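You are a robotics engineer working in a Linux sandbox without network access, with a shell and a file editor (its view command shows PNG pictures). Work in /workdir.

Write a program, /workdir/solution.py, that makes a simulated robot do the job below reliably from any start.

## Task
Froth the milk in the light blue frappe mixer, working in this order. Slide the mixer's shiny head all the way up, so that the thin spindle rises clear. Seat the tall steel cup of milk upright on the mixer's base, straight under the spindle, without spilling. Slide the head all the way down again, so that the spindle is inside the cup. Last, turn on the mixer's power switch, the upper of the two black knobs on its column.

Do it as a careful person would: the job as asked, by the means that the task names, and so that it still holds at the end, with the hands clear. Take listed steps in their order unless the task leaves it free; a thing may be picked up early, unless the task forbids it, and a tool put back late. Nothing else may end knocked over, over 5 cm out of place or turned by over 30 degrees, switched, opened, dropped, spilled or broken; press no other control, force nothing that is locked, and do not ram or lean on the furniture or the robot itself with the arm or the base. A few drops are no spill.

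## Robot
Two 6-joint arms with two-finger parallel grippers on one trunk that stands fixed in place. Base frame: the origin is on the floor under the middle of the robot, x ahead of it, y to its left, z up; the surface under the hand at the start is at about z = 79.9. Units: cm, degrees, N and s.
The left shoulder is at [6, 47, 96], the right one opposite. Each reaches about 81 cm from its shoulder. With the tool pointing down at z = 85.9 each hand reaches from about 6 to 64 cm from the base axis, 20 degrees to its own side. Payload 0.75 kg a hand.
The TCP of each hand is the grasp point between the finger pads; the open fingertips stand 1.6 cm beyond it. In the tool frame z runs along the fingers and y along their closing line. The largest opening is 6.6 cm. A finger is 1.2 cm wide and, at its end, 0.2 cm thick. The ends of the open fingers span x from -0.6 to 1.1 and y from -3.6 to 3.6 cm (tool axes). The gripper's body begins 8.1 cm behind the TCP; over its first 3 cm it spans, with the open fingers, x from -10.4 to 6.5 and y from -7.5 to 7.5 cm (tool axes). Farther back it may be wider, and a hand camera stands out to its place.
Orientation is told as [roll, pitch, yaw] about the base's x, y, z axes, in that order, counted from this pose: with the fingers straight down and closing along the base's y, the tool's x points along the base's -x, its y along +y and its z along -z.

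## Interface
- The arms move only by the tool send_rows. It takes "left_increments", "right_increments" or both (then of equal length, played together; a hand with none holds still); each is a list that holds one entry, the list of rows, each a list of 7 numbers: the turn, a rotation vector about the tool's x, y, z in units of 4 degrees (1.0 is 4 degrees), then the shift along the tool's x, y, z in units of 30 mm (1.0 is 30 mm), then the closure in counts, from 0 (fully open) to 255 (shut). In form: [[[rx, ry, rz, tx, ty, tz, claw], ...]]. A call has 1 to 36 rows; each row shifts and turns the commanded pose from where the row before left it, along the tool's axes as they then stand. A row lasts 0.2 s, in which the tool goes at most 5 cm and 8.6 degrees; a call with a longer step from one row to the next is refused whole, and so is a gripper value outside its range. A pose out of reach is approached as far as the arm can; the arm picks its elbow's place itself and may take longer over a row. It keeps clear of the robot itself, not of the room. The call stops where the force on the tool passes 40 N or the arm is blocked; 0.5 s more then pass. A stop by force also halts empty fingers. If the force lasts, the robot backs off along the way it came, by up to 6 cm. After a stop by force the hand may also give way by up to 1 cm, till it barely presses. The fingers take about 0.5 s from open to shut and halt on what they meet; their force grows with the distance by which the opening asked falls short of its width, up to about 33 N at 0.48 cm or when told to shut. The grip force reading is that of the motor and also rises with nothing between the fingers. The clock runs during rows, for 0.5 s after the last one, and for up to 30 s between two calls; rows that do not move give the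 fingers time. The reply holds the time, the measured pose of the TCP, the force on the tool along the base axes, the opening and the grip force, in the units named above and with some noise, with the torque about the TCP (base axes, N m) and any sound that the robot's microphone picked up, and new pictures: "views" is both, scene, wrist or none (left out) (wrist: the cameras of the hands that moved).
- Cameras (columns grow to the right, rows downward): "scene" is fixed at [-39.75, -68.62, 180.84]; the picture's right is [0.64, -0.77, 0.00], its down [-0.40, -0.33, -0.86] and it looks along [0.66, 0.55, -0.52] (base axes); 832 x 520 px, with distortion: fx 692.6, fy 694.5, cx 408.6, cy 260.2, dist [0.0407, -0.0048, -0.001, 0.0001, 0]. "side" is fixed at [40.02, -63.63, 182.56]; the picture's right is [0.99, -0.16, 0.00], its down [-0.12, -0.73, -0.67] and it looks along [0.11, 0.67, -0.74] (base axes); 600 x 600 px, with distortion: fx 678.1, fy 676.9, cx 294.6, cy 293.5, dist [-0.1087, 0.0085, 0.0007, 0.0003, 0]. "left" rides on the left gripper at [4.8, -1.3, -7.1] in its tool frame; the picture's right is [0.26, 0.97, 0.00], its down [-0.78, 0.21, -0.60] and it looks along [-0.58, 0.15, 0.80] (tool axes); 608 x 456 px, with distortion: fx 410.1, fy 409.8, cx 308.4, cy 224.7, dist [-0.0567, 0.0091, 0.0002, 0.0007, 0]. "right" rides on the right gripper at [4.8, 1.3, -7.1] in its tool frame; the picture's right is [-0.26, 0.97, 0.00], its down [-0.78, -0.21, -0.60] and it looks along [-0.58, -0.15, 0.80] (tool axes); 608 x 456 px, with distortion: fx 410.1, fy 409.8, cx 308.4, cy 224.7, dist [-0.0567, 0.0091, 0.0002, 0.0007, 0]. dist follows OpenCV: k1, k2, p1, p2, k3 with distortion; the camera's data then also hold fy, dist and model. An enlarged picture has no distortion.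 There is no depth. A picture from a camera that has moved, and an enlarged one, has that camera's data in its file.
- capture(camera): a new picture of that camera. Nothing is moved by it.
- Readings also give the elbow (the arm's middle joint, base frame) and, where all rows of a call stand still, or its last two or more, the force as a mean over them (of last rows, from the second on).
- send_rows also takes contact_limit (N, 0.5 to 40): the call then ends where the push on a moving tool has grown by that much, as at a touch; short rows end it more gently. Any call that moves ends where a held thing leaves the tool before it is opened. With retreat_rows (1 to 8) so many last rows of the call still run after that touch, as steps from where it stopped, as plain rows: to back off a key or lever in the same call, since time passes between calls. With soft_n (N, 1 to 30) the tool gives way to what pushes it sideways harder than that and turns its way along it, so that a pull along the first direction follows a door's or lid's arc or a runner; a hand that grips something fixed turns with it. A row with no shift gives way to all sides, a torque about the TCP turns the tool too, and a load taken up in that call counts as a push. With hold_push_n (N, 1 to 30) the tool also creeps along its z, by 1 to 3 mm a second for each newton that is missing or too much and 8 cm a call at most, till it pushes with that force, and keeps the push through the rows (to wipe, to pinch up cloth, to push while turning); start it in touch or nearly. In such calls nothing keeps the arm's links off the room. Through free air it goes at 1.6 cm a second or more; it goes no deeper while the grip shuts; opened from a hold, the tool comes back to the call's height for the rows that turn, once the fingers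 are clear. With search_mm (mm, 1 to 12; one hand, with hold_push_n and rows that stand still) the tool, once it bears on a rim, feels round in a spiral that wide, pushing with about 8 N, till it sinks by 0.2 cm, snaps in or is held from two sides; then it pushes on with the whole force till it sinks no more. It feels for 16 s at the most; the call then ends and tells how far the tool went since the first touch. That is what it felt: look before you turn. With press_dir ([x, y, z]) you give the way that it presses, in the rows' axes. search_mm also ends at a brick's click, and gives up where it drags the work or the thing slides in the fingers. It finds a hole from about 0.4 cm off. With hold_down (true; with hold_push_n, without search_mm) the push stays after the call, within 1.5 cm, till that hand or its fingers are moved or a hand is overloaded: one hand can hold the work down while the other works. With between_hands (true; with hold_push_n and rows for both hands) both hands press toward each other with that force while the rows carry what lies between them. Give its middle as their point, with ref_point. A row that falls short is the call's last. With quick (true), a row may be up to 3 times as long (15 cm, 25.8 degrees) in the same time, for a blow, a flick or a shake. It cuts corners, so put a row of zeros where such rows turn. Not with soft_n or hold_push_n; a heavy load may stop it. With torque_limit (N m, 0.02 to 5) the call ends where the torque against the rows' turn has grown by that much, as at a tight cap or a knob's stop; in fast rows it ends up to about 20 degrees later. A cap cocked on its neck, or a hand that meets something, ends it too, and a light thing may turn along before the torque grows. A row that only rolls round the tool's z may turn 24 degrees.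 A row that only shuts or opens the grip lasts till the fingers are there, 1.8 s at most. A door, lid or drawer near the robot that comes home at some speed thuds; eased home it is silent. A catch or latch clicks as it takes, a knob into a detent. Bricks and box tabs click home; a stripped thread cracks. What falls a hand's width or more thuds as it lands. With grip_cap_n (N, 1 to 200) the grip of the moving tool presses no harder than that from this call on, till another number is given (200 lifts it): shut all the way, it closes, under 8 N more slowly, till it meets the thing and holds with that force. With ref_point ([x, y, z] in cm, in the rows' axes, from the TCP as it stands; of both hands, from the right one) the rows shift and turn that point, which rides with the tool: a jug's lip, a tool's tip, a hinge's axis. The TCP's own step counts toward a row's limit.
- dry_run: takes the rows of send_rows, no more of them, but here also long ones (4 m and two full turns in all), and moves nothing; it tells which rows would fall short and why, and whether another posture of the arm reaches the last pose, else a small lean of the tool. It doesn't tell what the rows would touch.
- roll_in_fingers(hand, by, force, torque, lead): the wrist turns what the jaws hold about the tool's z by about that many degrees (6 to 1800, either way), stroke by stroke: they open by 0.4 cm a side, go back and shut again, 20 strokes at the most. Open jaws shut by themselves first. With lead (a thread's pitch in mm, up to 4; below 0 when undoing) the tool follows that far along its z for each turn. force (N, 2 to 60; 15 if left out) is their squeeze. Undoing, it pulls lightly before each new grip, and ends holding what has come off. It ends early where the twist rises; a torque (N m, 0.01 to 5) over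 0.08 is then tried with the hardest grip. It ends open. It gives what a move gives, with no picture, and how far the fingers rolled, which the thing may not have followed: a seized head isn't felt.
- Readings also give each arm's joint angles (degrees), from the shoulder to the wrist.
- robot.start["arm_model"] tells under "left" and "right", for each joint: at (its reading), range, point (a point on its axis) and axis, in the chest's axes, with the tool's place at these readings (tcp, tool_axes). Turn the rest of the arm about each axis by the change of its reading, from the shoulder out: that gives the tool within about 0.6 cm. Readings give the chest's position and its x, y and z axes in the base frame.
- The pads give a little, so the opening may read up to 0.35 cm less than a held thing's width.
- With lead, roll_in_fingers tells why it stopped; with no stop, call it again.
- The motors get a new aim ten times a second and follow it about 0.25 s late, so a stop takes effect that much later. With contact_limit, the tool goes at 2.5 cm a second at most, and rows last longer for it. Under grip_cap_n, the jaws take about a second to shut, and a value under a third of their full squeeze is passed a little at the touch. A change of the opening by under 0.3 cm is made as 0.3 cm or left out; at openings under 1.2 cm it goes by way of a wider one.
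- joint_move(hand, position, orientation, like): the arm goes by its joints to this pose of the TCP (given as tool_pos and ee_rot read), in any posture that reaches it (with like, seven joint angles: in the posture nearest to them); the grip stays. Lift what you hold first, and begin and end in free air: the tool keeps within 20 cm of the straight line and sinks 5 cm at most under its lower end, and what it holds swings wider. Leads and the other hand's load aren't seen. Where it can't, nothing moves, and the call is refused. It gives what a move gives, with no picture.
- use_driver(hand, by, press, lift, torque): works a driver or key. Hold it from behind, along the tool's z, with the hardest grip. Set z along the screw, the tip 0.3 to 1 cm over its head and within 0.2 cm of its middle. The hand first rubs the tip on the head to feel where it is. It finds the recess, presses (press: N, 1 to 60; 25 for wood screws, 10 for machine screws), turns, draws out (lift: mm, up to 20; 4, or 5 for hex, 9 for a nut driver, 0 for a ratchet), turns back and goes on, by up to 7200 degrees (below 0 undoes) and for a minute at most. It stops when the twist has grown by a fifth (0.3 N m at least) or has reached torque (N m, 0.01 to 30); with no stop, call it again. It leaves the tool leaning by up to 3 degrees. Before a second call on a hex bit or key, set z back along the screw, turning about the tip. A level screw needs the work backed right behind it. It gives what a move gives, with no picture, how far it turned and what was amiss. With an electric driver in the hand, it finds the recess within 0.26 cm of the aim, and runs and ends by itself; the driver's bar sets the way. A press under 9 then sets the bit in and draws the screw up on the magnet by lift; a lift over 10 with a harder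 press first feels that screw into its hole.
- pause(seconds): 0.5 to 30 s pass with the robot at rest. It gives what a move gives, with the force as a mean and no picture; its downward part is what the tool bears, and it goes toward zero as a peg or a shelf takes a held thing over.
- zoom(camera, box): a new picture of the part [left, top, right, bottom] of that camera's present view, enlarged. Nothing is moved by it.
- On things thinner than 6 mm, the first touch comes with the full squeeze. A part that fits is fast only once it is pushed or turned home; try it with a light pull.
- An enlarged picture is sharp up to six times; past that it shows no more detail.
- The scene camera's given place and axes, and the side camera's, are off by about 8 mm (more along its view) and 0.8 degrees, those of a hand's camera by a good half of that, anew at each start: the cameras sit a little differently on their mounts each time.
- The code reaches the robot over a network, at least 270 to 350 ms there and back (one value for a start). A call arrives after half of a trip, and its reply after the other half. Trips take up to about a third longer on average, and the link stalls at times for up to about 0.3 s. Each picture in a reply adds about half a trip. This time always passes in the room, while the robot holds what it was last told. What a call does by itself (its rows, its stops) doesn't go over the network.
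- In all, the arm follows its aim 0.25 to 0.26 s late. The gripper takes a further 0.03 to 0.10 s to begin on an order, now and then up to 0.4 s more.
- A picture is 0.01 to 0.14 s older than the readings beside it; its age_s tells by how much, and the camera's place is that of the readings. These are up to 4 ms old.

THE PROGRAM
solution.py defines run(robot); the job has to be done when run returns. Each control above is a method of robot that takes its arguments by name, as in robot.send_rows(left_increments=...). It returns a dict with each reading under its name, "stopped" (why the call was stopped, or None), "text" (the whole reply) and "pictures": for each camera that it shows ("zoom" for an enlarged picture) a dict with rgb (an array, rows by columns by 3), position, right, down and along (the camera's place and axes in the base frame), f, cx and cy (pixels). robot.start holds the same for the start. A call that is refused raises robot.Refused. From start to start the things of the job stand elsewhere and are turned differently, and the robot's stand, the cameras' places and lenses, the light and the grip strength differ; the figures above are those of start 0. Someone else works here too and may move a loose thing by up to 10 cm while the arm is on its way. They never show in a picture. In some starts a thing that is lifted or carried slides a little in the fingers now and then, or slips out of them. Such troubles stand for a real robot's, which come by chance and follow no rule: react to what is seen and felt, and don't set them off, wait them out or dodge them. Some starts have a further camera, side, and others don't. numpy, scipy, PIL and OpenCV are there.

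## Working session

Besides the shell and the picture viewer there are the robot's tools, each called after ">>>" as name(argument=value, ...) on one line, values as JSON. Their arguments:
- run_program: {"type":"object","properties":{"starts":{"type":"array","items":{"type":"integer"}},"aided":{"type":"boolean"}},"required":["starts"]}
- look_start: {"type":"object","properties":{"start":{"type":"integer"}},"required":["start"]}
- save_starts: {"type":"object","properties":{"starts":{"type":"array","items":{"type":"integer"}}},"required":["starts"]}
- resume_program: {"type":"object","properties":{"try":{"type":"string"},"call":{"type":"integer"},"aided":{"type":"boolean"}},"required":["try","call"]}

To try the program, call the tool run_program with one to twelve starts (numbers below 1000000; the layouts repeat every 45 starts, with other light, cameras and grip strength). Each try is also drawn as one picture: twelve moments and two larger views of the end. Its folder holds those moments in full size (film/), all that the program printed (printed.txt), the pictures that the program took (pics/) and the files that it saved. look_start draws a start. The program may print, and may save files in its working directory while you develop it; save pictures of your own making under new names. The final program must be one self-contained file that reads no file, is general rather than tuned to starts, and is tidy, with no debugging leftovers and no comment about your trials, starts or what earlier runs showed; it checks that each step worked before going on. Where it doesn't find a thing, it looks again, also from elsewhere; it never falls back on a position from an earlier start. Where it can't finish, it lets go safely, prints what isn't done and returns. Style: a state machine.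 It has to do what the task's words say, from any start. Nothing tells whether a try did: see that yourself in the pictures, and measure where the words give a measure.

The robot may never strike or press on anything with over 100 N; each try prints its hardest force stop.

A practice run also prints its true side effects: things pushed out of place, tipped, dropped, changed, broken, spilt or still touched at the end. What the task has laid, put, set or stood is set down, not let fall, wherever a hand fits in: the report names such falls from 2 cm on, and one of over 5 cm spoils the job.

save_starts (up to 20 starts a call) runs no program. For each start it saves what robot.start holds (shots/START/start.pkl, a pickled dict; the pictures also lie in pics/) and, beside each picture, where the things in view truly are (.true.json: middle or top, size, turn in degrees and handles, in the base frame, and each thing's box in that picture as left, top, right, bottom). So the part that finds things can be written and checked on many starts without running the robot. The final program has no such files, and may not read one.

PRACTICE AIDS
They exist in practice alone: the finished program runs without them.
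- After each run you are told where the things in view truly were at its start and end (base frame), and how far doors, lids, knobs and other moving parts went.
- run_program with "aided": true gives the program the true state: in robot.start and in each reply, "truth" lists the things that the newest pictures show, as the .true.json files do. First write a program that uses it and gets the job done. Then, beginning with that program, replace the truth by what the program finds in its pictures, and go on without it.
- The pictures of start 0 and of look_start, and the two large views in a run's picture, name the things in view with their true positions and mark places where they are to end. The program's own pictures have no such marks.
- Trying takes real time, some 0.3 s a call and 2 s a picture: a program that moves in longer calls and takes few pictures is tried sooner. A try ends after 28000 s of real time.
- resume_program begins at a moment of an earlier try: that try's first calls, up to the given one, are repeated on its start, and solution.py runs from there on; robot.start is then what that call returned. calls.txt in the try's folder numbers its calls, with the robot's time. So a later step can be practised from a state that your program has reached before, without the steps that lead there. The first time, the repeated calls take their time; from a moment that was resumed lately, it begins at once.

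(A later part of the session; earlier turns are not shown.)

```bash
cd /workdir && cat src/f_job.py
```

```text
# ---------------------------------------------------------------------------- the job

class State(enum.Enum):
    FIND_MIXER = "find the mixer"
    RAISE_HEAD = "raise the head"
    FIND_CUP = "find the cup"
    CARRY_CUP = "put the cup on the base"
    SEAT_CUP = "seat the cup under the spindle"
    LOWER_HEAD = "lower the head"
    SWITCH_ON = "turn on the power"
    FROTH = "let the milk froth"
    DONE = "done"


ATTEMPTS = {State.FIND_MIXER: 2, State.RAISE_HEAD: 5, State.FIND_CUP: 12, State.CARRY_CUP: 12,
            State.SEAT_CUP: 9, State.LOWER_HEAD: 4, State.SWITCH_ON: 7, State.FROTH: 3}
SEAT_TOLERANCE, HEAD_TOLERANCE, KNOB_TOLERANCE = 0.6, 0.3, 5
FROTH_TIME = 15
EASY_REACH = 68
EMPTY, RIM_EDGE = 0.1, 0.3
ANY_ROLL = (0, -70, 70, -110, 110, -150, 150)


class Job:
    """The state machine. Each state's method does its step, checks it and names the next state."""

    def __init__(self, robot):
        self.robot = robot
        self.arms = [Arm(robot, side) for side in SHOULDERS]
        self.cameras = [name for name in ("scene", "side") if name in robot.start["pictures"]]
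        self.mixer_in = {}
        self.lift = 0.0
        self.cup, self.doubted = None, []
        self.votes = np.zeros(len(HANDLE_ANGLES))
        self.visits = dict.fromkeys(State, 0)

    def run(self):
        state = State.FIND_MIXER
        try:
            while state is not State.DONE:
                self.visits[state] += 1
                if self.visits[state] > ATTEMPTS[state]:
                    raise GiveUp("it kept failing")
                try:
                    state = getattr(self, state.name.lower())()
                except Stopped:
                    self.back_off()
            print("Done: the cup is seated, the head is down and the power is on.")
        except (GiveUp, self.robot.Refused) as trouble:
            left = list(State)[list(State).index(state):-1]
            print(f"Could not {state.value}: {trouble}. Not done: {', '.join(s.value for s in left)}.")
        for arm in self.arms:
            with contextlib.suppress(GiveUp, Stopped, self.robot.Refused):
                self.withdraw(arm)

    # What is where

    @property
    def handle(self):
        return HANDLE_ANGLES[self.votes.argmax()]

    @property
    def cup_on_base(self):
        return self.cup[2] > COUNTER

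    def obstacles(self, cup=True, head=True):
        parts = fixed_obstacles() + (head_obstacles(self.lift) if head else [])
        if cup and self.cup is not None:
            parts += cup_obstacle(self.cup, self.handle if self.votes.max() > 4 else None)
        elif cup:
            parts.append(solid([*WORKTOP[0], COUNTER], [*WORKTOP[1], COUNTER + CUP_HEIGHT]))
        return np.array(parts)

    def screens(self):
        return head_boxes(self.lift) + ([] if self.cup is None else [cup_box(self.cup)])

    def look_at(self, arm, target, distance, pitch, swing=0, rolls=(0,)):
        room = 5 if arm.sightings else 10
        poses = arm.choose(viewpoints(arm, np.array(target), distance, pitch, swing, rolls),
                           self.obstacles(), FULL_OPENING, room)
        if poses:
            arm.travel(arm.joints_for(poses[0]), self.obstacles())
        if arm.claw:
            arm.grip(FULL_OPENING)
        return arm.look(self.screens())

    def zoom(self, camera, centre, radius):
        """An enlarged view from a fixed camera, placed in the mixer's frame; None if out of sight."""
        whole = View(self.robot.start["pictures"][camera])
        whole.pose = inv(self.mixer_in[camera]) @ whole.pose
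        half = radius * whole.pixels_per_cm(centre)
        box = np.clip(whole.project(centre) + [[-half], [half]], 0, whole.size).astype(int)
        if (box[1] - box[0]).min() < half:
            return None
        view = View(self.robot.zoom(camera=camera, box=box.ravel().tolist())["pictures"]["zoom"])
        view.pose = inv(self.mixer_in[camera]) @ view.pose
        return view

    def use(self, arm):
        """Hand the work to this arm: the other one makes room, and this one gets its bearings."""
        if arm is not self.arm:
            self.withdraw(self.arm)
        self.arm = arm
        outward = 1 if arm.side == "left" else -1
        for distance, pitch, swing, roll in ((50, 19, 0, 0), (42, 14, 25, -30), (42, 19, -20, 30),
                                             (34, 9, 0, 0), (56, 26, 0, 0)):
            if len(arm.sightings) < 4:
                self.look_at(arm, (4, -2, 16), distance, pitch, swing * outward, [roll * outward])
        return len(arm.sightings) >= 3

    def back_off(self):
        """Come clear of whatever has stopped the hand."""
        with contextlib.suppress(Stopped):
            self.arm.grip(max(self.arm.opening, RIM_OPENING))
            self.arm.line(backed(self.arm.pose, 6))

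    def withdraw(self, arm):
        if arm.mixer is not None and abs(arm.goal - arm.home).max() > 3:
            arm.travel(arm.home, self.obstacles())

    def nearest_arm(self, point):
        return min(self.arms, key=lambda arm: arm.distance(point))

    # Finding the mixer

    def find_mixer(self):
        for arm in self.arms:
            arm.find_mount()
        for camera in self.cameras:
            mixer = locate_mixer(View(self.robot.capture(camera=camera)["pictures"][camera]))
            if mixer is not None:
                self.mixer_in[camera] = mixer
        mixer = next(iter(self.mixer_in.values())) if self.mixer_in else self.sweep_for_mixer()
        if mixer is None:
            return State.FIND_MIXER
        for arm in self.arms:
            arm.expect_mixer(upright(mixer, mixer[2, 3]))
        if not self.use(self.nearest_arm(POWER_KNOB)):
            self.withdraw(self.arm)
            return State.FIND_MIXER
        for arm in self.arms:
            if arm is not self.arm:
                arm.expect_mixer(upright(self.arm.mixer, self.arm.mixer[2, 3]))
        return State.RAISE_HEAD

    def sweep_for_mixer(self):
        """Look round with the hands' cameras, close to the robot."""
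        for arm in self.arms:
            mixer = None
            for swing in (35, 10, 60):
                inward = -np.sign(arm.shoulder[1]) * swing
                arm.follow([np.array([inward, -35, 110, 0, 70, 0])], 3)
                view = View(arm.picture())
                view.mask_fingers(arm.finger_mount, arm.opening)
                mixer = locate_mixer(view, tilt=3)
                if mixer is not None:
                    break
            arm.follow([arm.home], 3)
            if mixer is not None:
                return mixer
        return None

    # The head

    def raise_head(self):
        return State.FIND_CUP if self.slide_head(HEAD_TRAVEL) else State.RAISE_HEAD

    def lower_head(self):
        return State.SWITCH_ON if self.slide_head(0.0) else State.LOWER_HEAD

    def measure_lift(self):
        score, lift = 0.2, None
        for distance, swing in ((36, 0), (30, -20), (42, 20)):
            seen = head_lift(self.look_at(self.arm, (0, -2, 20 + self.lift / 2), distance, 10, swing))
            if seen[0] > score:
                score, lift = seen
            if score > 0.4:
                break
        if lift is None:
            raise GiveUp("the head is not to be seen")
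        self.lift = float(np.clip(lift, 0, HEAD_TRAVEL))

    def slide_head(self, end):
        """Take the head by its bar and slide it against its stop; True if it is then seen there."""
        self.use(self.nearest_arm(POWER_KNOB))
        arm = self.arm
        poses = arm.choose(bar_options(arm, self.lift, end), self.obstacles(head=False), BAR_OPENING, 4)
        if not poses:
            raise GiveUp("the head's bar is out of reach")
        arm.travel(arm.joints_for(poses[0]), self.obstacles())
        arm.grip(BAR_OPENING)
        arm.line(backed(poses[1], 3))
        arm.settle(0.4)
        arm.line(poses[1], speed=1)
        if 0.6 < arm.grip(0) < 2.6:
            self.pull_bar(end)
            arm.relax()
        arm.grip(BAR_OPENING)
        arm.line(backed(arm.pose, 7))
        self.measure_lift()
        return abs(self.lift - end) < HEAD_TOLERANCE

    def pull_bar(self, end):
        """Lead the held bar on in short steps till it no longer follows, easing off sideways strain."""
        arm, sense = self.arm, 1 if end > HEAD_TRAVEL / 2 else -1
        lowest = arm.pose[:3, 3] - EZ * self.lift
        push, stalls = 14.0 * sense, 0
        for count in range(24):
            q, before = arm.measured, self.lift
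            step = (np.clip(sense * (end - self.lift) + 1.2, 1.2, 2.4) + 0.5 * stalls) * sense
            arm.rest()
            with contextlib.suppress(Stopped):
                arm.glide([levered(arm, q, lowest + EZ * (self.lift + step))], 1, push=EZ * push)
            self.lift = arm.pose[2, 3] - lowest[2]
            stalls = stalls + 1 if sense * (self.lift - before) < 0.3 else 0
            if stalls >= (1 if count > 1 and sense * (end - self.lift) < 0.7 else 5):
                break
            push = np.clip(push + 6 * (arm.measured - q)[1], -24, 24)
            sideways = arm.read("contact_force") @ arm.mixer[:3, :3] * [1, 1, 0]
            lowest += 0.008 * sideways

    # The cup

    def find_cup(self):
        """Get a first idea of the cup's place, from the fixed cameras or else from the hands'."""
        last, self.cup = self.cup, None
        for view, area in self.cup_searches(last):
            score, foot = find_cups(view, area)[0]
            if score > 0.58:
                self.cup, self.votes = foot, handle_votes(view, foot)
                return State.SEAT_CUP if self.cup_on_base else State.CARRY_CUP
        raise GiveUp("the cup is not to be seen")

    def cup_searches(self, last):
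        for camera in self.mixer_in:
            view = self.zoom(camera, np.r_[WORKTOP.mean(0), 0], 48)
            for _, foot in find_cups(view, WORKTOP, 3) if view else ():
                close = self.zoom(camera, foot + EZ * 6, 12)
                if close:
                    yield close, grown([foot[:2]] * 2, 3)
        spots = [(-18, 14, 4), (-4, 24, 4), (-24, 36, 4), (-28, 0, 4), (-6, -12, 4)]
        for spot in spots if last is None else [last + EZ * 7, *spots]:
            if self.use(self.nearest_arm(spot)):
                yield self.look_at(self.arm, spot, 42, 50, 0, ANY_ROLL), np.clip(grown([np.array(spot[:2])] * 2, 28), *WORKTOP)

    def inspect_cup(self):
        """Measure the cup's place from close by; False if it is not there."""
        for distance, pitch, swing in ((26, 50, 0), (34, 50, 15), (26, 40, -15), (26, 50, 0)):
            view = self.look_at(self.arm, self.cup + EZ * 9, distance, pitch, swing, ANY_ROLL)
            score, foot = find_cups(view, grown([self.cup[:2]] * 2, 13))[0]
            if score < 0.6:
                continue
            moved = norm((foot - self.cup)[:2])
            self.votes = self.votes * (0.7 if moved < 2 else 0) + handle_votes(view, foot)
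            self.cup = np.r_[foot[:2], support(foot)]
            if moved < 4:
                return True
        return False

    def plan_carry(self):
        """The arm that carries the cup next and its poses: onto the base, or else within reach."""
        carrier, seater = self.nearest_arm(self.cup), self.nearest_arm(SEAT)
        porches = [(arm, min(PORCHES, key=arm.distance)) for arm in (seater, carrier)]
        moves = [(arm, porch) for arm, porch in porches if all(
            arm.distance(place) < EASY_REACH or arm is best for place, best in ((self.cup, carrier), (porch, seater)))]
        spots = sorted((np.array([x, y, COUNTER]) for x in (-16, -19, -22, -25) for y in range(-10, 18, 3)),
                       key=lambda spot: max(seater.distance(spot), carrier.distance(spot), 60) + norm(spot) / 9)
        for arm, end in moves + [(carrier, spot) for spot in spots[:6] if not self.cup_on_base]:
            poses = arm.choose(carry_options(arm, self.cup, end, self.handle), self.obstacles(cup=False), RIM_OPENING, 2)
            if poses:
                return arm, poses
        raise GiveUp("the cup is out of reach")

    def carry_cup(self):
        if not self.use(self.plan_carry()[0]) or not self.inspect_cup():
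            return State.FIND_CUP
        arm, poses = self.plan_carry()
        if arm is not self.arm:
            return State.CARRY_CUP
        arm.travel(arm.joints_for(poses[0]), self.obstacles())
        arm.grip(RIM_OPENING)
        arm.line(poses[1])
        arm.settle()
        if not self.cup_has_stayed():
            arm.line(poses[0])
            return State.CARRY_CUP
        arm.line(poses[2], speed=0.7)
        too_high = arm.pose[2, 3] - poses[2][2, 3]
        if too_high < 0.6 and EMPTY < arm.grip(0) < 1.3:
            self.bring_cup([shifted(pose, EZ * too_high) for pose in poses[3:-3]])
        arm.grip(RIM_OPENING)
        arm.line(*off_the_rim(arm.pose), speed=1)
        return State.SEAT_CUP if self.cup_on_base else State.CARRY_CUP

    def cup_has_stayed(self):
        """A last look from just above the rim. A doubt about one place is raised only once."""
        score, foot = find_cups(self.arm.look(self.screens()), grown([self.cup[:2]] * 2, 4))[0]
        if any(norm(place - self.cup) < 0.8 for place in self.doubted + ([foot] if score > 0.5 else [])):
            return True
        self.doubted.append(self.cup)
        return False

    def bring_cup(self, poses):
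        """Carry the pinched cup through the poses for as long as it does not slide; set it down."""
        arm, first = self.arm, self.arm.pose
        held, reached, firm = at(inv(first), self.cup), None, None
        for pose in poses:
            try:
                arm.line(pose, speed=1.3, push=EZ * CUP_WEIGHT)
            except Stopped:
                if arm.opening > EMPTY and reached is not None and overhangs(at(arm.pose, held)):
                    with contextlib.suppress(Stopped):
                        arm.line(reached)
                break
            reached, firm = pose, firm or max(0.75 * arm.opening, EMPTY)
            if arm.opening > firm:
                arm.settle(0.4)
            held_cup(arm.look(self.screens()), at(arm.pose, FINGER_CORNERS[2]), at(arm.pose, held))
            if arm.opening <= firm:
                break
        if arm.opening < RIM_EDGE:
            held = at(inv(first), [*self.cup[:2], at(first, FINGER_CORNERS[2])[2] + 0.4 - CUP_HEIGHT])
        foot = self.set_down(held)
        turned = wrap(bearing(arm.pose[:, 1]) - bearing(first[:, 1]))
        self.cup, self.votes = np.r_[foot[:2], support(foot)], np.roll(self.votes, round(turned / 3))

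    def set_down(self, held):
        """Lower the cup, its foot at this place in the hand, till it stands; gives the foot's place."""
        arm, before = self.arm, np.inf
        foot = at(arm.pose, held)
        with contextlib.suppress(Stopped):
            while arm.opening > EMPTY and support(foot) + 0.15 < foot[2] < before - 0.12:
                arm.line(shifted(arm.pose_at(arm.goal), EZ * (support(foot) - foot[2] - 0.1)), speed=0.5)
                foot, before = at(arm.pose, held), foot[2]
        arm.relax()
        return foot

    def seat_cup(self):
        """Slide the cup over the base till it is seen under the spindle."""
        if not self.inspect_cup():
            return State.FIND_CUP
        if not self.cup_on_base:
            return State.CARRY_CUP
        if norm(self.cup - SEAT) < SEAT_TOLERANCE:
            return State.LOWER_HEAD
        for arm, opening in itertools.product(sorted(self.arms, key=lambda arm: arm is not self.arm), (4.8, 3.2, 6.2)):
            poses = arm.choose(push_options(self.cup, self.handle, opening), self.obstacles(cup=False), opening, 1.5)
            if poses and self.use(arm):
                arm.travel(arm.joints_for(poses[0]), self.obstacles())
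                arm.grip(opening)
                for pose, speed in zip(poses[1:], (1.5, 0.5, 0.5)):
                    arm.line(pose, speed=speed)
                    arm.settle()
                arm.line(backed(poses[-1], 8))
                self.cup = SEAT
                return State.SEAT_CUP
        return State.LOWER_HEAD if norm(self.cup - SEAT) < 1.6 * SEAT_TOLERANCE else State.CARRY_CUP

    # The power switch

    def measure_knob(self):
        for distance, pitch, swing in ((26, 14, 0), (22, 19, 15), (30, 24, 25)):
            aside = max(18 - self.arm.facing(POWER_KNOB), 0)
            contrast, angle = knob_angle(self.look_at(self.arm, POWER_KNOB - 3 * EZ, distance, pitch, swing + aside))
            if contrast > 60:
                return angle
        raise GiveUp("the power knob is not to be seen")

    def switch_on(self):
        """Roll the power knob's fin clockwise till it is seen at its stop."""
        self.use(self.nearest_arm(POWER_KNOB))
        arm, angle = self.arm, self.measure_knob()
        if angle > KNOB_TRAVEL - KNOB_TOLERANCE:
            return State.FROTH
        poses = arm.choose(knob_options(angle), self.obstacles(), FIN_OPENING, 1.5, fingertips=False)
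        if not poses:
            raise GiveUp("the power knob is out of reach")
        arm.grip(FIN_OPENING)
        arm.travel(arm.joints_for(poses[0]), self.obstacles())
        arm.line(backed(poses[1], 2.5))
        arm.settle()
        with contextlib.suppress(Stopped):
            arm.line(poses[1], speed=0.5)
        arm.relax()
        if 0.4 < arm.grip(0) < 2.2:
            with contextlib.suppress(Stopped):
                arm.glide([arm.goal + arm.joints_for(poses[-2]) - arm.joints_for(poses[1])], 2.5)
            arm.relax()
        arm.grip(FIN_OPENING)
        arm.line(backed(arm.pose, 9))
        return State.SWITCH_ON

    def froth(self):
        """Take the hand away and give the mixer its time."""
        self.withdraw(self.arm)
        self.robot.pause(seconds=FROTH_TIME)
        return State.DONE


def run(robot):
    Job(robot).run()
```

```bash
cd /workdir && cat src/a_geometry.py src/b_shapes.py src/c_vision.py
```

```text
"""Froth the milk in the frappe mixer: head up, cup under the spindle, head down, power on.

All places are told in the mixer's frame: the origin lies on its base under the spindle, x points
from the spindle to the column, y to the left and z up. Units are cm, degrees and N.
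"""
import contextlib
import enum
import itertools
import math

import cv2
import numpy as np
from numpy.linalg import inv, norm
from scipy.optimize import least_squares
from scipy.spatial.transform import Rotation

# ---------------------------------------------------------------------------- geometry

EX, EY, EZ = np.eye(3)
TOOL_DOWN = np.diag([-1.0, 1.0, -1.0])


def unit(v):
    return v / np.maximum(norm(v, axis=-1, keepdims=True), 1e-9)


def turn(axis, degrees):
    return Rotation.from_rotvec(np.radians(degrees) * np.asarray(axis, float)).as_matrix()


def frame(rotation=np.eye(3), position=(0, 0, 0)):
    pose = np.eye(4)
    pose[:3, :3], pose[:3, 3] = rotation, position
    return pose


def at(pose, points):
    return np.asarray(points, float) @ pose[:3, :3].T + pose[:3, 3]


def shifted(pose, by):
    return frame(pose[:3, :3], pose[:3, 3] + by)


def backed(pose, distance):
    """The tool pose drawn back along its fingers."""
    return shifted(pose, -distance * pose[:3, 2])


def twist(x):
    """The pose for a shift and a rotation vector."""
    return frame(turn(x[3:6], 1), x[:3])


def untwist(pose):
    return np.r_[pose[:3, 3], np.degrees(Rotation.from_matrix(pose[:3, :3]).as_rotvec())]


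def heading(degrees):
    a = np.radians(degrees)
    return np.stack([np.cos(a), np.sin(a), 0 * a], -1)


def bearing(v):
    return math.degrees(math.atan2(v[1], v[0]))


def wrap(degrees):
    return (degrees + 180) % 360 - 180


def aim(yaw, pitch, roll=0.0):
    """Tool axes for fingers that point along yaw and pitch below the level."""
    return turn(EZ, yaw) @ turn(EY, pitch - 90) @ TOOL_DOWN @ turn(EZ, roll)


def ray_entry(eye, points, box):
    """Where the rays from the eye enter a box: 1 at the points, infinite for a miss."""
    ray = points - eye
    ray = np.where(abs(ray) < 1e-9, 1e-9, ray)
    a, b = (box[0] - eye) / ray, (box[1] - eye) / ray
    near, far = np.minimum(a, b).max(-1), np.maximum(a, b).min(-1)
    return np.where((near < far) & (far > 0), near, np.inf)


def grown(box, by):
    return np.array([box[0] - by, box[1] + by])


# ---------------------------------------------------------------------------- shapes

BASE = np.array([[-8.1, -8.5, -3.0], [18.0, 8.5, 0.0]])
COLUMN = np.array([[9.0, -4.5, -1.0], [17.0, 4.5, 47.0]])
PANEL = np.array([[10.0, -12.95, 12.0], [16.0, -4.7, 26.0]])
DISPLAY = np.array([[8.9, -3.4, 42.5], [8.9, 3.4, 45.5]])
HEAD = np.array([[-5.0, -5.0, 18.5], [5.0, 5.0, 30.0]])
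CARRIAGE = np.array([[0.0, -2.9, 20.0], [9.0, 2.9, 27.0]])
HANDLE = np.array([[-9.5, -4.3, 23.2], [-4.0, 4.3, 24.8]])
SPINDLE = np.array([[-0.6, -0.6, 1.0], [0.6, 0.6, 20.0]])
FIN = np.array([[-2.4, -0.6, -1.8], [-0.3, 0.6, 1.8]])
BAR = np.array([-8.7, 0.0, 24.0])
POWER_KNOB = np.array([9.75, -9.5, 22.5])
SPEED_KNOB = np.array([9.75, -9.0, 15.45])
LAMP = np.array([9.85, -6.5, 22.5])
KNOB_DISC = 8.85
HEAD_TRAVEL, KNOB_TRAVEL = 12.0, 90.0
COUNTER = -3.0
COUNTER_ABOVE_FLOOR = 80.0
CUP_HEIGHT, CUP_RADIUS, RIM_RADIUS = 11.5, 4.0, 3.31
CUP_WEIGHT = 3.0
HELD_ERRORS = np.array([0.2, 0.2, 0.9, 6.0, 6.0, 9.0])
FULL_OPENING = 6.6
FINGER_CORNERS = np.array([[-1.14, 0.24, -1.5], [-0.1, -0.04, 1.52],
                           [0.91, -0.03, 1.52], [1.66, 1.9, -2.5]])
FINGER_HULLS = ([[-0.1, 0, 1.6], [0.9, 0, 1.6], [-2, 0.4, -4], [2.1, 3.1, -5], [-1, 4, -4], [-2, 0, -5]],
                [[-2.2, 0.5, -3.6], [-2.6, 8, -3.6], [2.1, 8, -4], [2.1, 3.1, -5], [-2, 0, -5]])


def both_fingers(points, opening):
    one = np.asarray(points, float) + EY * opening / 2
    return one * [1, -1, 1], one


def finger_outline(eye):
    """Points on the open fingers' outline and their outward normals, in the tool's frame."""
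    points, normals = [], []
    for sign, corners in zip((-1, 1), both_fingers(FINGER_CORNERS, FULL_OPENING)):
        for a, b, count in zip(corners, corners[1:], (12, 6, 12)):
            points.append(a + np.linspace(0.12, 0.88, count)[:, None] * (b - a))
            normals.append(sign * unit(np.cross(b - a, points[-1] - eye)))
    return np.vstack(points), np.vstack(normals)


def box_outline(eye, box, radius):
    """The silhouette of a box with rounded edges."""
    core = grown(box, -radius)
    points, normals = [np.zeros((0, 3))], [np.zeros((0, 3))]
    for k, a, b in itertools.product(range(3), (0, 1), (0, 1)):
        i, j = (k + 1) % 3, (k + 2) % 3
        edge = np.zeros((int(core[1, k] - core[0, k]) + 1, 3))
        edge[:, i], edge[:, j], edge[:, k] = core[a, i], core[b, j], np.linspace(*core[:, k], len(edge))
        normal = unit(np.cross(np.eye(3)[k], edge[0] - eye))
        outward = normal[[i, j]] * [2 * a - 1, 2 * b - 1]
        if outward.prod() > 0:
            normal *= np.sign(outward[0])
            points.append(edge + radius * normal)
            normals.append(np.tile(normal, (len(edge), 1)))
    return np.vstack(points), np.vstack(normals)


def mark_outline(eye):
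    """The edges of the dark knobs, lamp and display, with normals that point into them."""
    points, inward = [], []
    for centre, radius, count in ((POWER_KNOB, 1.7, 16), (SPEED_KNOB, 1.7, 16), (LAMP, 0.48, 6)):
        ring = np.roll(heading(np.arange(count) * 360 / count), 1, -1)
        points.append(centre + radius * ring)
        inward.append(-ring)
    for k, a in itertools.product((1, 2), (0, 1)):
        points.append(np.linspace(*DISPLAY, 6)[1:-1])
        points[-1][:, k] = DISPLAY[a, k]
        inward.append(np.tile((1 - 2 * a) * np.eye(3)[k], (4, 1)))
    points, inward = np.vstack(points), np.vstack(inward)
    normals = unit(np.cross(np.cross(EX, inward), points - eye))
    return points, normals * np.sign((normals * inward).sum(-1, keepdims=True))


def head_boxes(lift):
    return [box + EZ * lift for box in (HEAD, CARRIAGE, HANDLE, SPINDLE)]


def cup_box(foot):
    return foot + np.array([[-CUP_RADIUS, -CUP_RADIUS, 0], [CUP_RADIUS, CUP_RADIUS, CUP_HEIGHT]])


def mixer_outline(eye, screens):
    """Where the eye sees the light blue paint end, leaving out what the screens (boxes) hide."""
    bodies = (BASE, COLUMN, PANEL)
    screens = [*screens, FIN + POWER_KNOB, FIN + SPEED_KNOB]
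    parts = [box_outline(eye, box, radius) for box, radius in zip(bodies, (1.5, 1.5, 0.6))]
    kept = []
    for own, (points, normals) in zip((*bodies, None), (*parts, mark_outline(eye))):
        seen = np.all([ray_entry(eye, points, box) > 1 for box in screens], axis=0)
        for box in bodies:
            if box is not own:
                entry = ray_entry(eye, points + 0.3 * normals, grown(box, -0.15))
                seen &= entry > 0.98 if own is None else np.isinf(entry)
        kept.append(np.c_[points, normals][seen])
    return np.hsplit(np.vstack(kept), 2)


# ---------------------------------------------------------------------------- seeing

def blur(image, sigma):
    return cv2.GaussianBlur(image, (0, 0), sigma)


def sample(image, pixels):
    grid = pixels.reshape(-1, pixels.shape[-2], 2).astype(np.float32)
    values = cv2.remap(image, np.clip(grid, -9, 9999), None, cv2.INTER_LINEAR)
    return values.reshape(pixels.shape[:-1] + image.shape[2:])


class View:
    """An undistorted picture. Its pose is the camera's place, at first in the robot's base frame."""

    def __init__(self, picture):
        self.focal = np.array([picture["f"], picture.get("fy", picture["f"])], float)
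        self.centre = np.array([picture["cx"], picture["cy"]], float)
        rgb = np.asarray(picture["rgb"], np.float32)
        self.size = rgb.shape[1::-1]
        if picture.get("dist") is not None:
            lens = np.vstack([np.c_[np.diag(self.focal), self.centre], EZ])
            maps = cv2.initUndistortRectifyMap(lens, np.array(picture["dist"], float), None, lens,
                                               self.size, cv2.CV_32FC1)
            rgb = cv2.remap(rgb, *maps, cv2.INTER_LINEAR, borderMode=cv2.BORDER_REPLICATE)
        self.rgb = blur(rgb, 0.7)
        axes = np.c_[picture["right"], picture["down"], picture["along"]]
        self.pose = frame(Rotation.from_matrix(axes).as_matrix(), picture["position"])
        self.free = np.ones(rgb.shape[:2], np.float32)

    @property
    def eye(self):
        return self.pose[:3, 3]

    def project(self, points, pose=None):
        pose = self.pose if pose is None else pose
        local = (points - pose[:3, 3]) @ pose[:3, :3]
        return local[..., :2] / np.maximum(local[..., 2:], 0.3) * self.focal + self.centre

    def across(self, normals):
        """The normals in the picture of planes through the eye."""
        return unit((normals @ self.pose[:3, :3])[..., :2])

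    def pixels_per_cm(self, point):
        return self.focal[0] / norm(point - self.eye)

    def on_level(self, pixel, height):
        ray = self.pose[:3, :3] @ np.r_[(pixel - self.centre) / self.focal, 1]
        return self.eye + ray * (height - self.eye[2]) / min(ray[2], -0.05)

    def mask_fingers(self, mount, opening):
        mask = np.zeros(self.free.shape, np.uint8)
        for hull in FINGER_HULLS:
            for corners in both_fingers(hull, opening):
                cv2.fillConvexPoly(mask, cv2.convexHull(self.project(corners, mount).astype(np.int32)), 1)
        self.free = 1 - cv2.dilate(mask, np.ones((7, 7), np.uint8)).astype(np.float32)

    def paint(self):
        """How surely each pixel is light blue, and a linear shade that places its edges."""
        red, green, blue = cv2.split(self.rgb)
        cyan = (green + blue) / 2
        hue = np.log((cyan + 20) / (red + 20))
        level = np.clip(0.5 + hue / 0.24, 0, 1) * np.clip((blue - 25) / 40, 0, 1)
        return level * np.clip((blue / (green + 1) - 0.7) / 0.12, 0, 1), 1.1 * cyan - red

    def darkness(self):
        return np.clip((130 - self.rgb.max(-1)) / 70, 0, 1), -self.rgb.mean(-1)

    def grain(self, sigma):
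        """The edges' direction as a vector of twice their angle, and their energy."""
        shade = np.log(self.rgb + 30)
        gy, gx = np.gradient(shade, axis=(0, 1))
        xx, yy, xy = (blur(g.mean(-1), sigma) for g in (gx * gx, gy * gy, gx * gy))
        return np.dstack([xx - yy, 2 * xy]), xx + yy


def doubled(normals):
    x, y = normals[..., 0], normals[..., 1]
    return np.stack([x * x - y * y, 2 * x * y], -1)


def softened(residuals, scale):
    """Residuals in which outliers count for little."""
    return np.sign(residuals) * scale * np.sqrt(np.log1p((residuals / scale) ** 2))


def slide_outline(view, level, points, normals, reach):
    """The pixels of the outline once it is shifted, rolled and scaled onto the level's edges."""
    slope = np.dstack(np.gradient(blur(level, 4))[::-1]) * view.free[..., None]
    steps = np.arange(-reach, reach + 1, 4)
    shifts = np.stack(np.meshgrid(steps, steps), -1).reshape(-1, 1, 2)
    pixels, across = view.project(points), view.across(normals)
    middle = np.clip(pixels, 0, view.size).mean(0)
    best, best_score = pixels, -np.inf
    for roll, scale in itertools.product((-6, -3, 0, 3, 6), (0.9, 0.95, 1, 1.05, 1.1)):
        tries = scale * (pixels - middle) @ turn(EZ, roll)[:2, :2] + middle + shifts
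        scores = -np.einsum("ijk,jk->i", sample(slope, tries), across)
        if scores.max() > best_score:
            best, best_score = tries[scores.argmax()], scores.max()
    return best


def peaks(offsets, strength):
    """The index and the interpolated offset of each row's maximum."""
    index = np.clip(strength.argmax(1), 1, len(offsets) - 2)
    a, b, c = (strength[np.arange(len(index)), index + k] for k in (-1, 0, 1))
    part = np.clip((c - a) / np.maximum(2 * b - a - c, 1e-9), -1, 1) / 2
    return index, offsets[index] + part * (offsets[1] - offsets[0])


def fit_outline(view, layers, outline, spread, reach):
    """Correct the view's pose till the outline lies on the edges of the layers.

    The columns of spread are the pose's likely errors, as twists in the outline's frame. Gives the
    number and share of the points that match, and the weights (information) of the fitted twist.
    """
    level, shade = layers
    start, x = view.pose, np.zeros(spread.shape[1] + 1)

    def pose(x):
        return twist(spread @ x[:-1]) @ start

    points, normals = outline(view.eye)
    near = sample(view.free, view.project(points)) > 0 if len(points) else np.zeros(0, bool)
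    if near.sum() < 15:
        return 0, 0.0, None
    if reach:
        slid = slide_outline(view, level, points, normals, reach)[near]
        x = least_squares(lambda x: np.r_[(view.project(points[near], pose(x)) - slid).ravel() / 20, x], x).x
        view.pose = pose(x)
    for width in (10, 6, 3):
        points, normals = outline(view.eye)
        offsets = np.arange(-width - 2, width + 2.1, 0.5)
        pixels, across = view.project(points), view.across(normals)
        lines = pixels[:, None] + offsets[:, None] * across[:, None]
        levels, shades = sample(level, lines), sample(shade, lines)
        drop = levels[:, :-8] - levels[:, 8:]
        steep = np.maximum(shades[:, 3:-5] - shades[:, 5:-3], 0)
        index, offset = peaks(offsets[4:-4], steep * np.clip(drop, 0, 0.6))
        visible = sample(view.free, lines).min(1) > 0.99
        found = visible & (drop[np.arange(len(index)), index] > 0.25)
        edges, points, across = (pixels + offset[:, None] * across)[found], points[found], across[found]

        def misses(camera):
            return ((view.project(points, camera) - edges) * across).sum(1)

        x = least_squares(lambda x: np.r_[softened(misses(pose(x)) + x[-1] / 2, width / 4), x], x).x
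        view.pose = pose(x)
    rest = misses(view.pose)
    good = abs(rest + x[-1] / 2) < 1.3
    slopes = np.array([(misses(twist(step) @ view.pose) - rest)[good] for step in np.eye(6) / 100]) * 100
    return good.sum(), good.sum() / max(visible.sum(), 1), slopes @ slopes.T / 6


def fit_mount(picture, side):
    """The hand camera's true pose in the tool's frame, from where it sees the open fingers."""
    sign = 1 if side == "right" else -1
    view = View(picture)
    view.pose = frame(turn(EZ, 90 + sign * 14.85) @ turn(EX, -36.65), (4.8, sign * 1.3, -7.1))
    spread = np.kron(np.eye(2), view.pose[:3, :3]) * [0.3, 0.3, 0.5, 0.2, 0.2, 0.2]
    _, share, _ = fit_outline(view, view.darkness(), finger_outline, spread, 48)
    return view.pose, share


def fit_mixer(view, mixer, reach, tilt):
    """Improve a guess of the mixer's pose in the base frame; gives the points that match, and it."""
    camera, view.pose = view.pose, inv(mixer) @ view.pose
    count, share, _ = fit_outline(view, view.paint(), lambda eye: mixer_outline(eye, head_boxes(0)),
                                  np.diag([12, 12, 0.4 + tilt, tilt, tilt, 8]), reach)
    mixer, view.pose = camera @ inv(view.pose), camera
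    return count if share > 0.4 else 0, mixer


def locate_mixer(view, tilt=0.3):
    """The mixer's pose in the base frame, tried at each large light blue patch, or None."""
    mask = (blur(view.paint()[0], 2) > 0.6).astype(np.uint8)
    _, _, stats, centres = cv2.connectedComponentsWithStats(cv2.dilate(mask, np.ones((7, 7), np.uint8)))
    height = COUNTER_ABOVE_FLOOR - COUNTER
    places = [view.on_level(centres[k], height + 17) - [9, 0, 17]
              for k in 1 + np.argsort(-stats[1:, cv2.CC_STAT_AREA])[:8]]
    best, most = None, 60
    for place in [p for p in places if 20 < p[0] < 120 and abs(p[1]) < 110][:3]:
        for yaw in (0, -20, 20):
            _, mixer = fit_mixer(view, frame(turn(EZ, yaw), place), 80, tilt)
            count, mixer = fit_mixer(view, mixer, 12, tilt)
            if count > most:
                best, most = mixer, count
            if most > 130:
                return best
    return best


def upright(pose, height):
    return frame(turn(EZ, bearing(pose[:, 0])), (*pose[:2, 3], height))


def cup_outline(eye, feet):
    """Points and tangents for cups that stand at these feet: the rim (32), foot and sides."""
    facing = np.degrees(np.arctan2(eye[1] - feet[:, 1], eye[0] - feet[:, 0]))[:, None]
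    angle = facing + np.r_[np.arange(32) * 11.25, np.linspace(-70, 70, 9), [-85] * 4, [85] * 4]
    radius = np.r_[[RIM_RADIUS] * 32, [CUP_RADIUS] * 9, [4, 4, 3.8, 3.6] * 2]
    height = np.r_[[CUP_HEIGHT] * 32, [0.1] * 9, [1, 2.5, 8.5, 10] * 2]
    points = feet[:, None] + radius[:, None] * heading(angle) + height[:, None] * EZ
    tangents = heading(angle + 90)
    tangents[:, 41:] = EZ
    return points, tangents


def support(places):
    """The height of what a cup would stand on at these places."""
    places = np.asarray(places)[..., :2]
    return np.where(((places > BASE[0, :2]) & (places < BASE[1, :2])).all(-1), 0.0, COUNTER)


def line_scores(view, field, points, tangents):
    """How well the edges in the picture run along these tangents, from -1 to 1, and which are seen."""
    pixels = view.project(points)
    across = view.across(np.cross(tangents, points - view.eye))
    return (sample(field, pixels) * doubled(across)).sum(-1), sample(view.free, pixels)


def edge_field(view, sigma, contrast):
    direction, energy = view.grain(sigma)
    return direction / (energy + contrast ** 2 / sigma)[..., None]


def cup_scores(view, field, feet):
    scores, seen = line_scores(view, field, *cup_outline(view.eye, feet))
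    ends = np.r_[6:11, 22:27]
    rim = (scores * seen)[:, :32].sum(1) / np.maximum(seen[:, :32].sum(1), 26)
    rim_ends = (scores * seen)[:, ends].sum(1) / np.maximum(seen[:, ends].sum(1), 7)
    body = ((scores * seen)[:, 32:].sum(1) + 0.5) / (seen[:, 32:].sum(1) + 2)
    return 0.5 * rim + 0.25 * rim_ends + 0.25 * body


def fit_rim(view, foot):
    """The foot of an upright cup, moved on its level till its rim fits the picture."""
    scale = view.pixels_per_cm(foot + EZ * CUP_HEIGHT)
    direction, _ = view.grain(np.clip(0.08 * scale, 0.8, 3))
    points, tangents = (a[0, :32] for a in cup_outline(view.eye, foot[None]))
    x = np.zeros(2)
    for width in np.maximum(np.array([0.5, 0.3, 0.2]) * scale, 2):
        pixels = view.project(points + [*x, 0])
        across = view.across(np.cross(tangents, points - view.eye))
        offsets = np.linspace(-width, width, 21)
        lines = pixels[:, None] + offsets[:, None] * across[:, None]
        _, offset = peaks(offsets, (sample(direction, lines) * doubled(across)[:, None]).sum(-1))
        edges = pixels + offset[:, None] * across
        across = across * (sample(view.free, lines).min(1, keepdims=True) > 0.99)
        x = least_squares(lambda x: np.r_[softened(
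            ((view.project(points + [*x, 0]) - edges) * across).sum(1), width / 2) / 2, x], x).x
    return foot + [*x, 0]


def find_cups(view, area, count=1):
    """The likeliest feet of the cup within an area (two corners), each with a score up to 1."""
    scale = view.pixels_per_cm(np.r_[np.mean(area, 0), CUP_HEIGHT + COUNTER])
    grid = np.stack(np.meshgrid(*(np.arange(a, b, 0.4) for a, b in zip(*area))), -1).reshape(-1, 2)
    feet = np.c_[grid, support(grid)]
    field = edge_field(view, np.clip(0.2 * scale, 1, 4), 0.03)
    scores = np.concatenate([cup_scores(view, field, part) for part in np.array_split(feet, 1 + len(feet) // 4000)])
    field = edge_field(view, np.clip(0.1 * scale, 0.8, 2.5), 0.03)
    found = []
    for _ in range(count + 2):
        foot = feet[scores.argmax()]
        scores[norm(feet - foot, axis=1) < 2.5] = -1
        foot = fit_rim(view, foot)
        found.append((cup_scores(view, field, foot[None])[0], foot))
    return sorted(found, key=lambda cup: -cup[0])[:count]


def held_cup(view, pinch, foot):
    """The pose of the cup, pinched upright with its foot here, as it has slid and swung since; with a score."""
    points, tangents = (a[0, np.r_[:32, 41:49]] for a in cup_outline(view.eye, foot[None]))
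    dice, best = np.random.default_rng(0), np.array([[0, 0, -0.5, 0, 0, 0]])
    for sigma, width in ((6, 1), (6, 0.4), (4, 0.2), (2.5, 0.1)):
        tries = dice.choice(best, 5000) + dice.normal(size=(5000, 6)) * HELD_ERRORS * width
        turns = turn(tries[:, 3:], 1).transpose(0, 2, 1)
        scores, seen = line_scores(view, edge_field(view, sigma, 0.03),
                                   (points - pinch) @ turns + pinch + tries[:, None, :3], tangents @ turns)
        scores = (scores * seen).sum(1) / (seen.sum(1) + 4) - 0.005 * ((tries / HELD_ERRORS) ** 2).sum(1)
        best = tries[np.argsort(-scores)[:40]]
    return scores.max(), shifted(twist(best[0]), pinch) @ frame(position=foot - pinch)


HANDLE_ANGLES = np.arange(0, 360, 3)


def handle_votes(view, foot):
    """For each of HANDLE_ANGLES, how much the picture speaks for the cup's handle pointing there."""
    radius = np.r_[np.linspace(4.0, 6.2, 8), [6.8] * 8]
    height = np.r_[[10.2] * 8, np.linspace(3.2, 9.0, 8)]
    outward = heading(HANDLE_ANGLES)[:, None]
    points = foot + radius[:, None] * outward + height[:, None] * EZ
    tangents = np.where((radius < 6.5)[:, None], outward, EZ)
    field = edge_field(view, np.clip(0.25 * view.pixels_per_cm(foot + 9 * EZ), 1, 6), 0.06)
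    scores, seen = line_scores(view, field, points, tangents)
    towards_eye = points[..., None, :] + np.arange(1, 16)[:, None] * unit(view.eye - points)[..., None, :] - foot
    hidden = ((norm(towards_eye[..., :2], axis=-1) < CUP_RADIUS) & (towards_eye[..., 2] < CUP_HEIGHT)).any(-1)
    return ((scores - 0.25) * seen * ~hidden).sum(1)


def head_lift(view):
    """How far the head stands above its lowest place, with a score up to 1."""
    corners = BAR + np.array([[4.5, -3.5, 0], [0, -3.5, 0], [0, 3.5, 0], [4.5, 3.5, 0]])
    core = np.vstack([np.linspace(a, b, n + 2)[1:-1] for a, b, n in zip(corners, corners[1:], (4, 8, 4))])
    along = np.repeat([EX, EY, EX], (4, 8, 4), 0)
    ring = bearing(view.eye) + np.linspace(-70, 70, 12)
    field = edge_field(view, 1.2, 0.04)
    dark = np.clip((150 - view.rgb.max(-1)) / 60, 0, 1)
    best = (0.0, 0.0)
    for lift in np.arange(-1, HEAD_TRAVEL + 1, 0.05):
        centre = core + EZ * lift
        side = 0.7 * unit(np.cross(along, centre - view.eye))
        scores, seen = line_scores(view, field, np.vstack([centre + side, centre - side, 5 * heading(ring) + EZ * (20 + lift)]),
                                   np.vstack([along, along, heading(ring + 90)]))
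        score = (scores * seen).sum() / max(seen.sum(), 30) * sample(dark, view.project(centre)).mean()
        best = max(best, (score, lift))
    return best


def knob_angle(view):
    """How far the power knob's white stripe is turned clockwise from upright, with its contrast."""
    angles = np.arange(-40, 131, 2)
    stripe = np.roll(heading(angles + 90), 1, -1)[:, None] * np.linspace(0.5, 1.3, 6)[:, None]
    shade = view.rgb.min(-1) * view.free
    best = (0.0, 0.0)
    for shift in itertools.product([-2.25], *[np.linspace(-0.2, 0.2, 5)] * 2):
        on, left, right = (sample(shade, view.project(POWER_KNOB + shift + stripe + k * unit(np.cross(EX, stripe))))
                           for k in (0, -0.3, 0.3))
        contrast = np.median(on - np.maximum(left, right), axis=1)
        best = max(best, (contrast.max(), angles[contrast.argmax()]))
    return best
```

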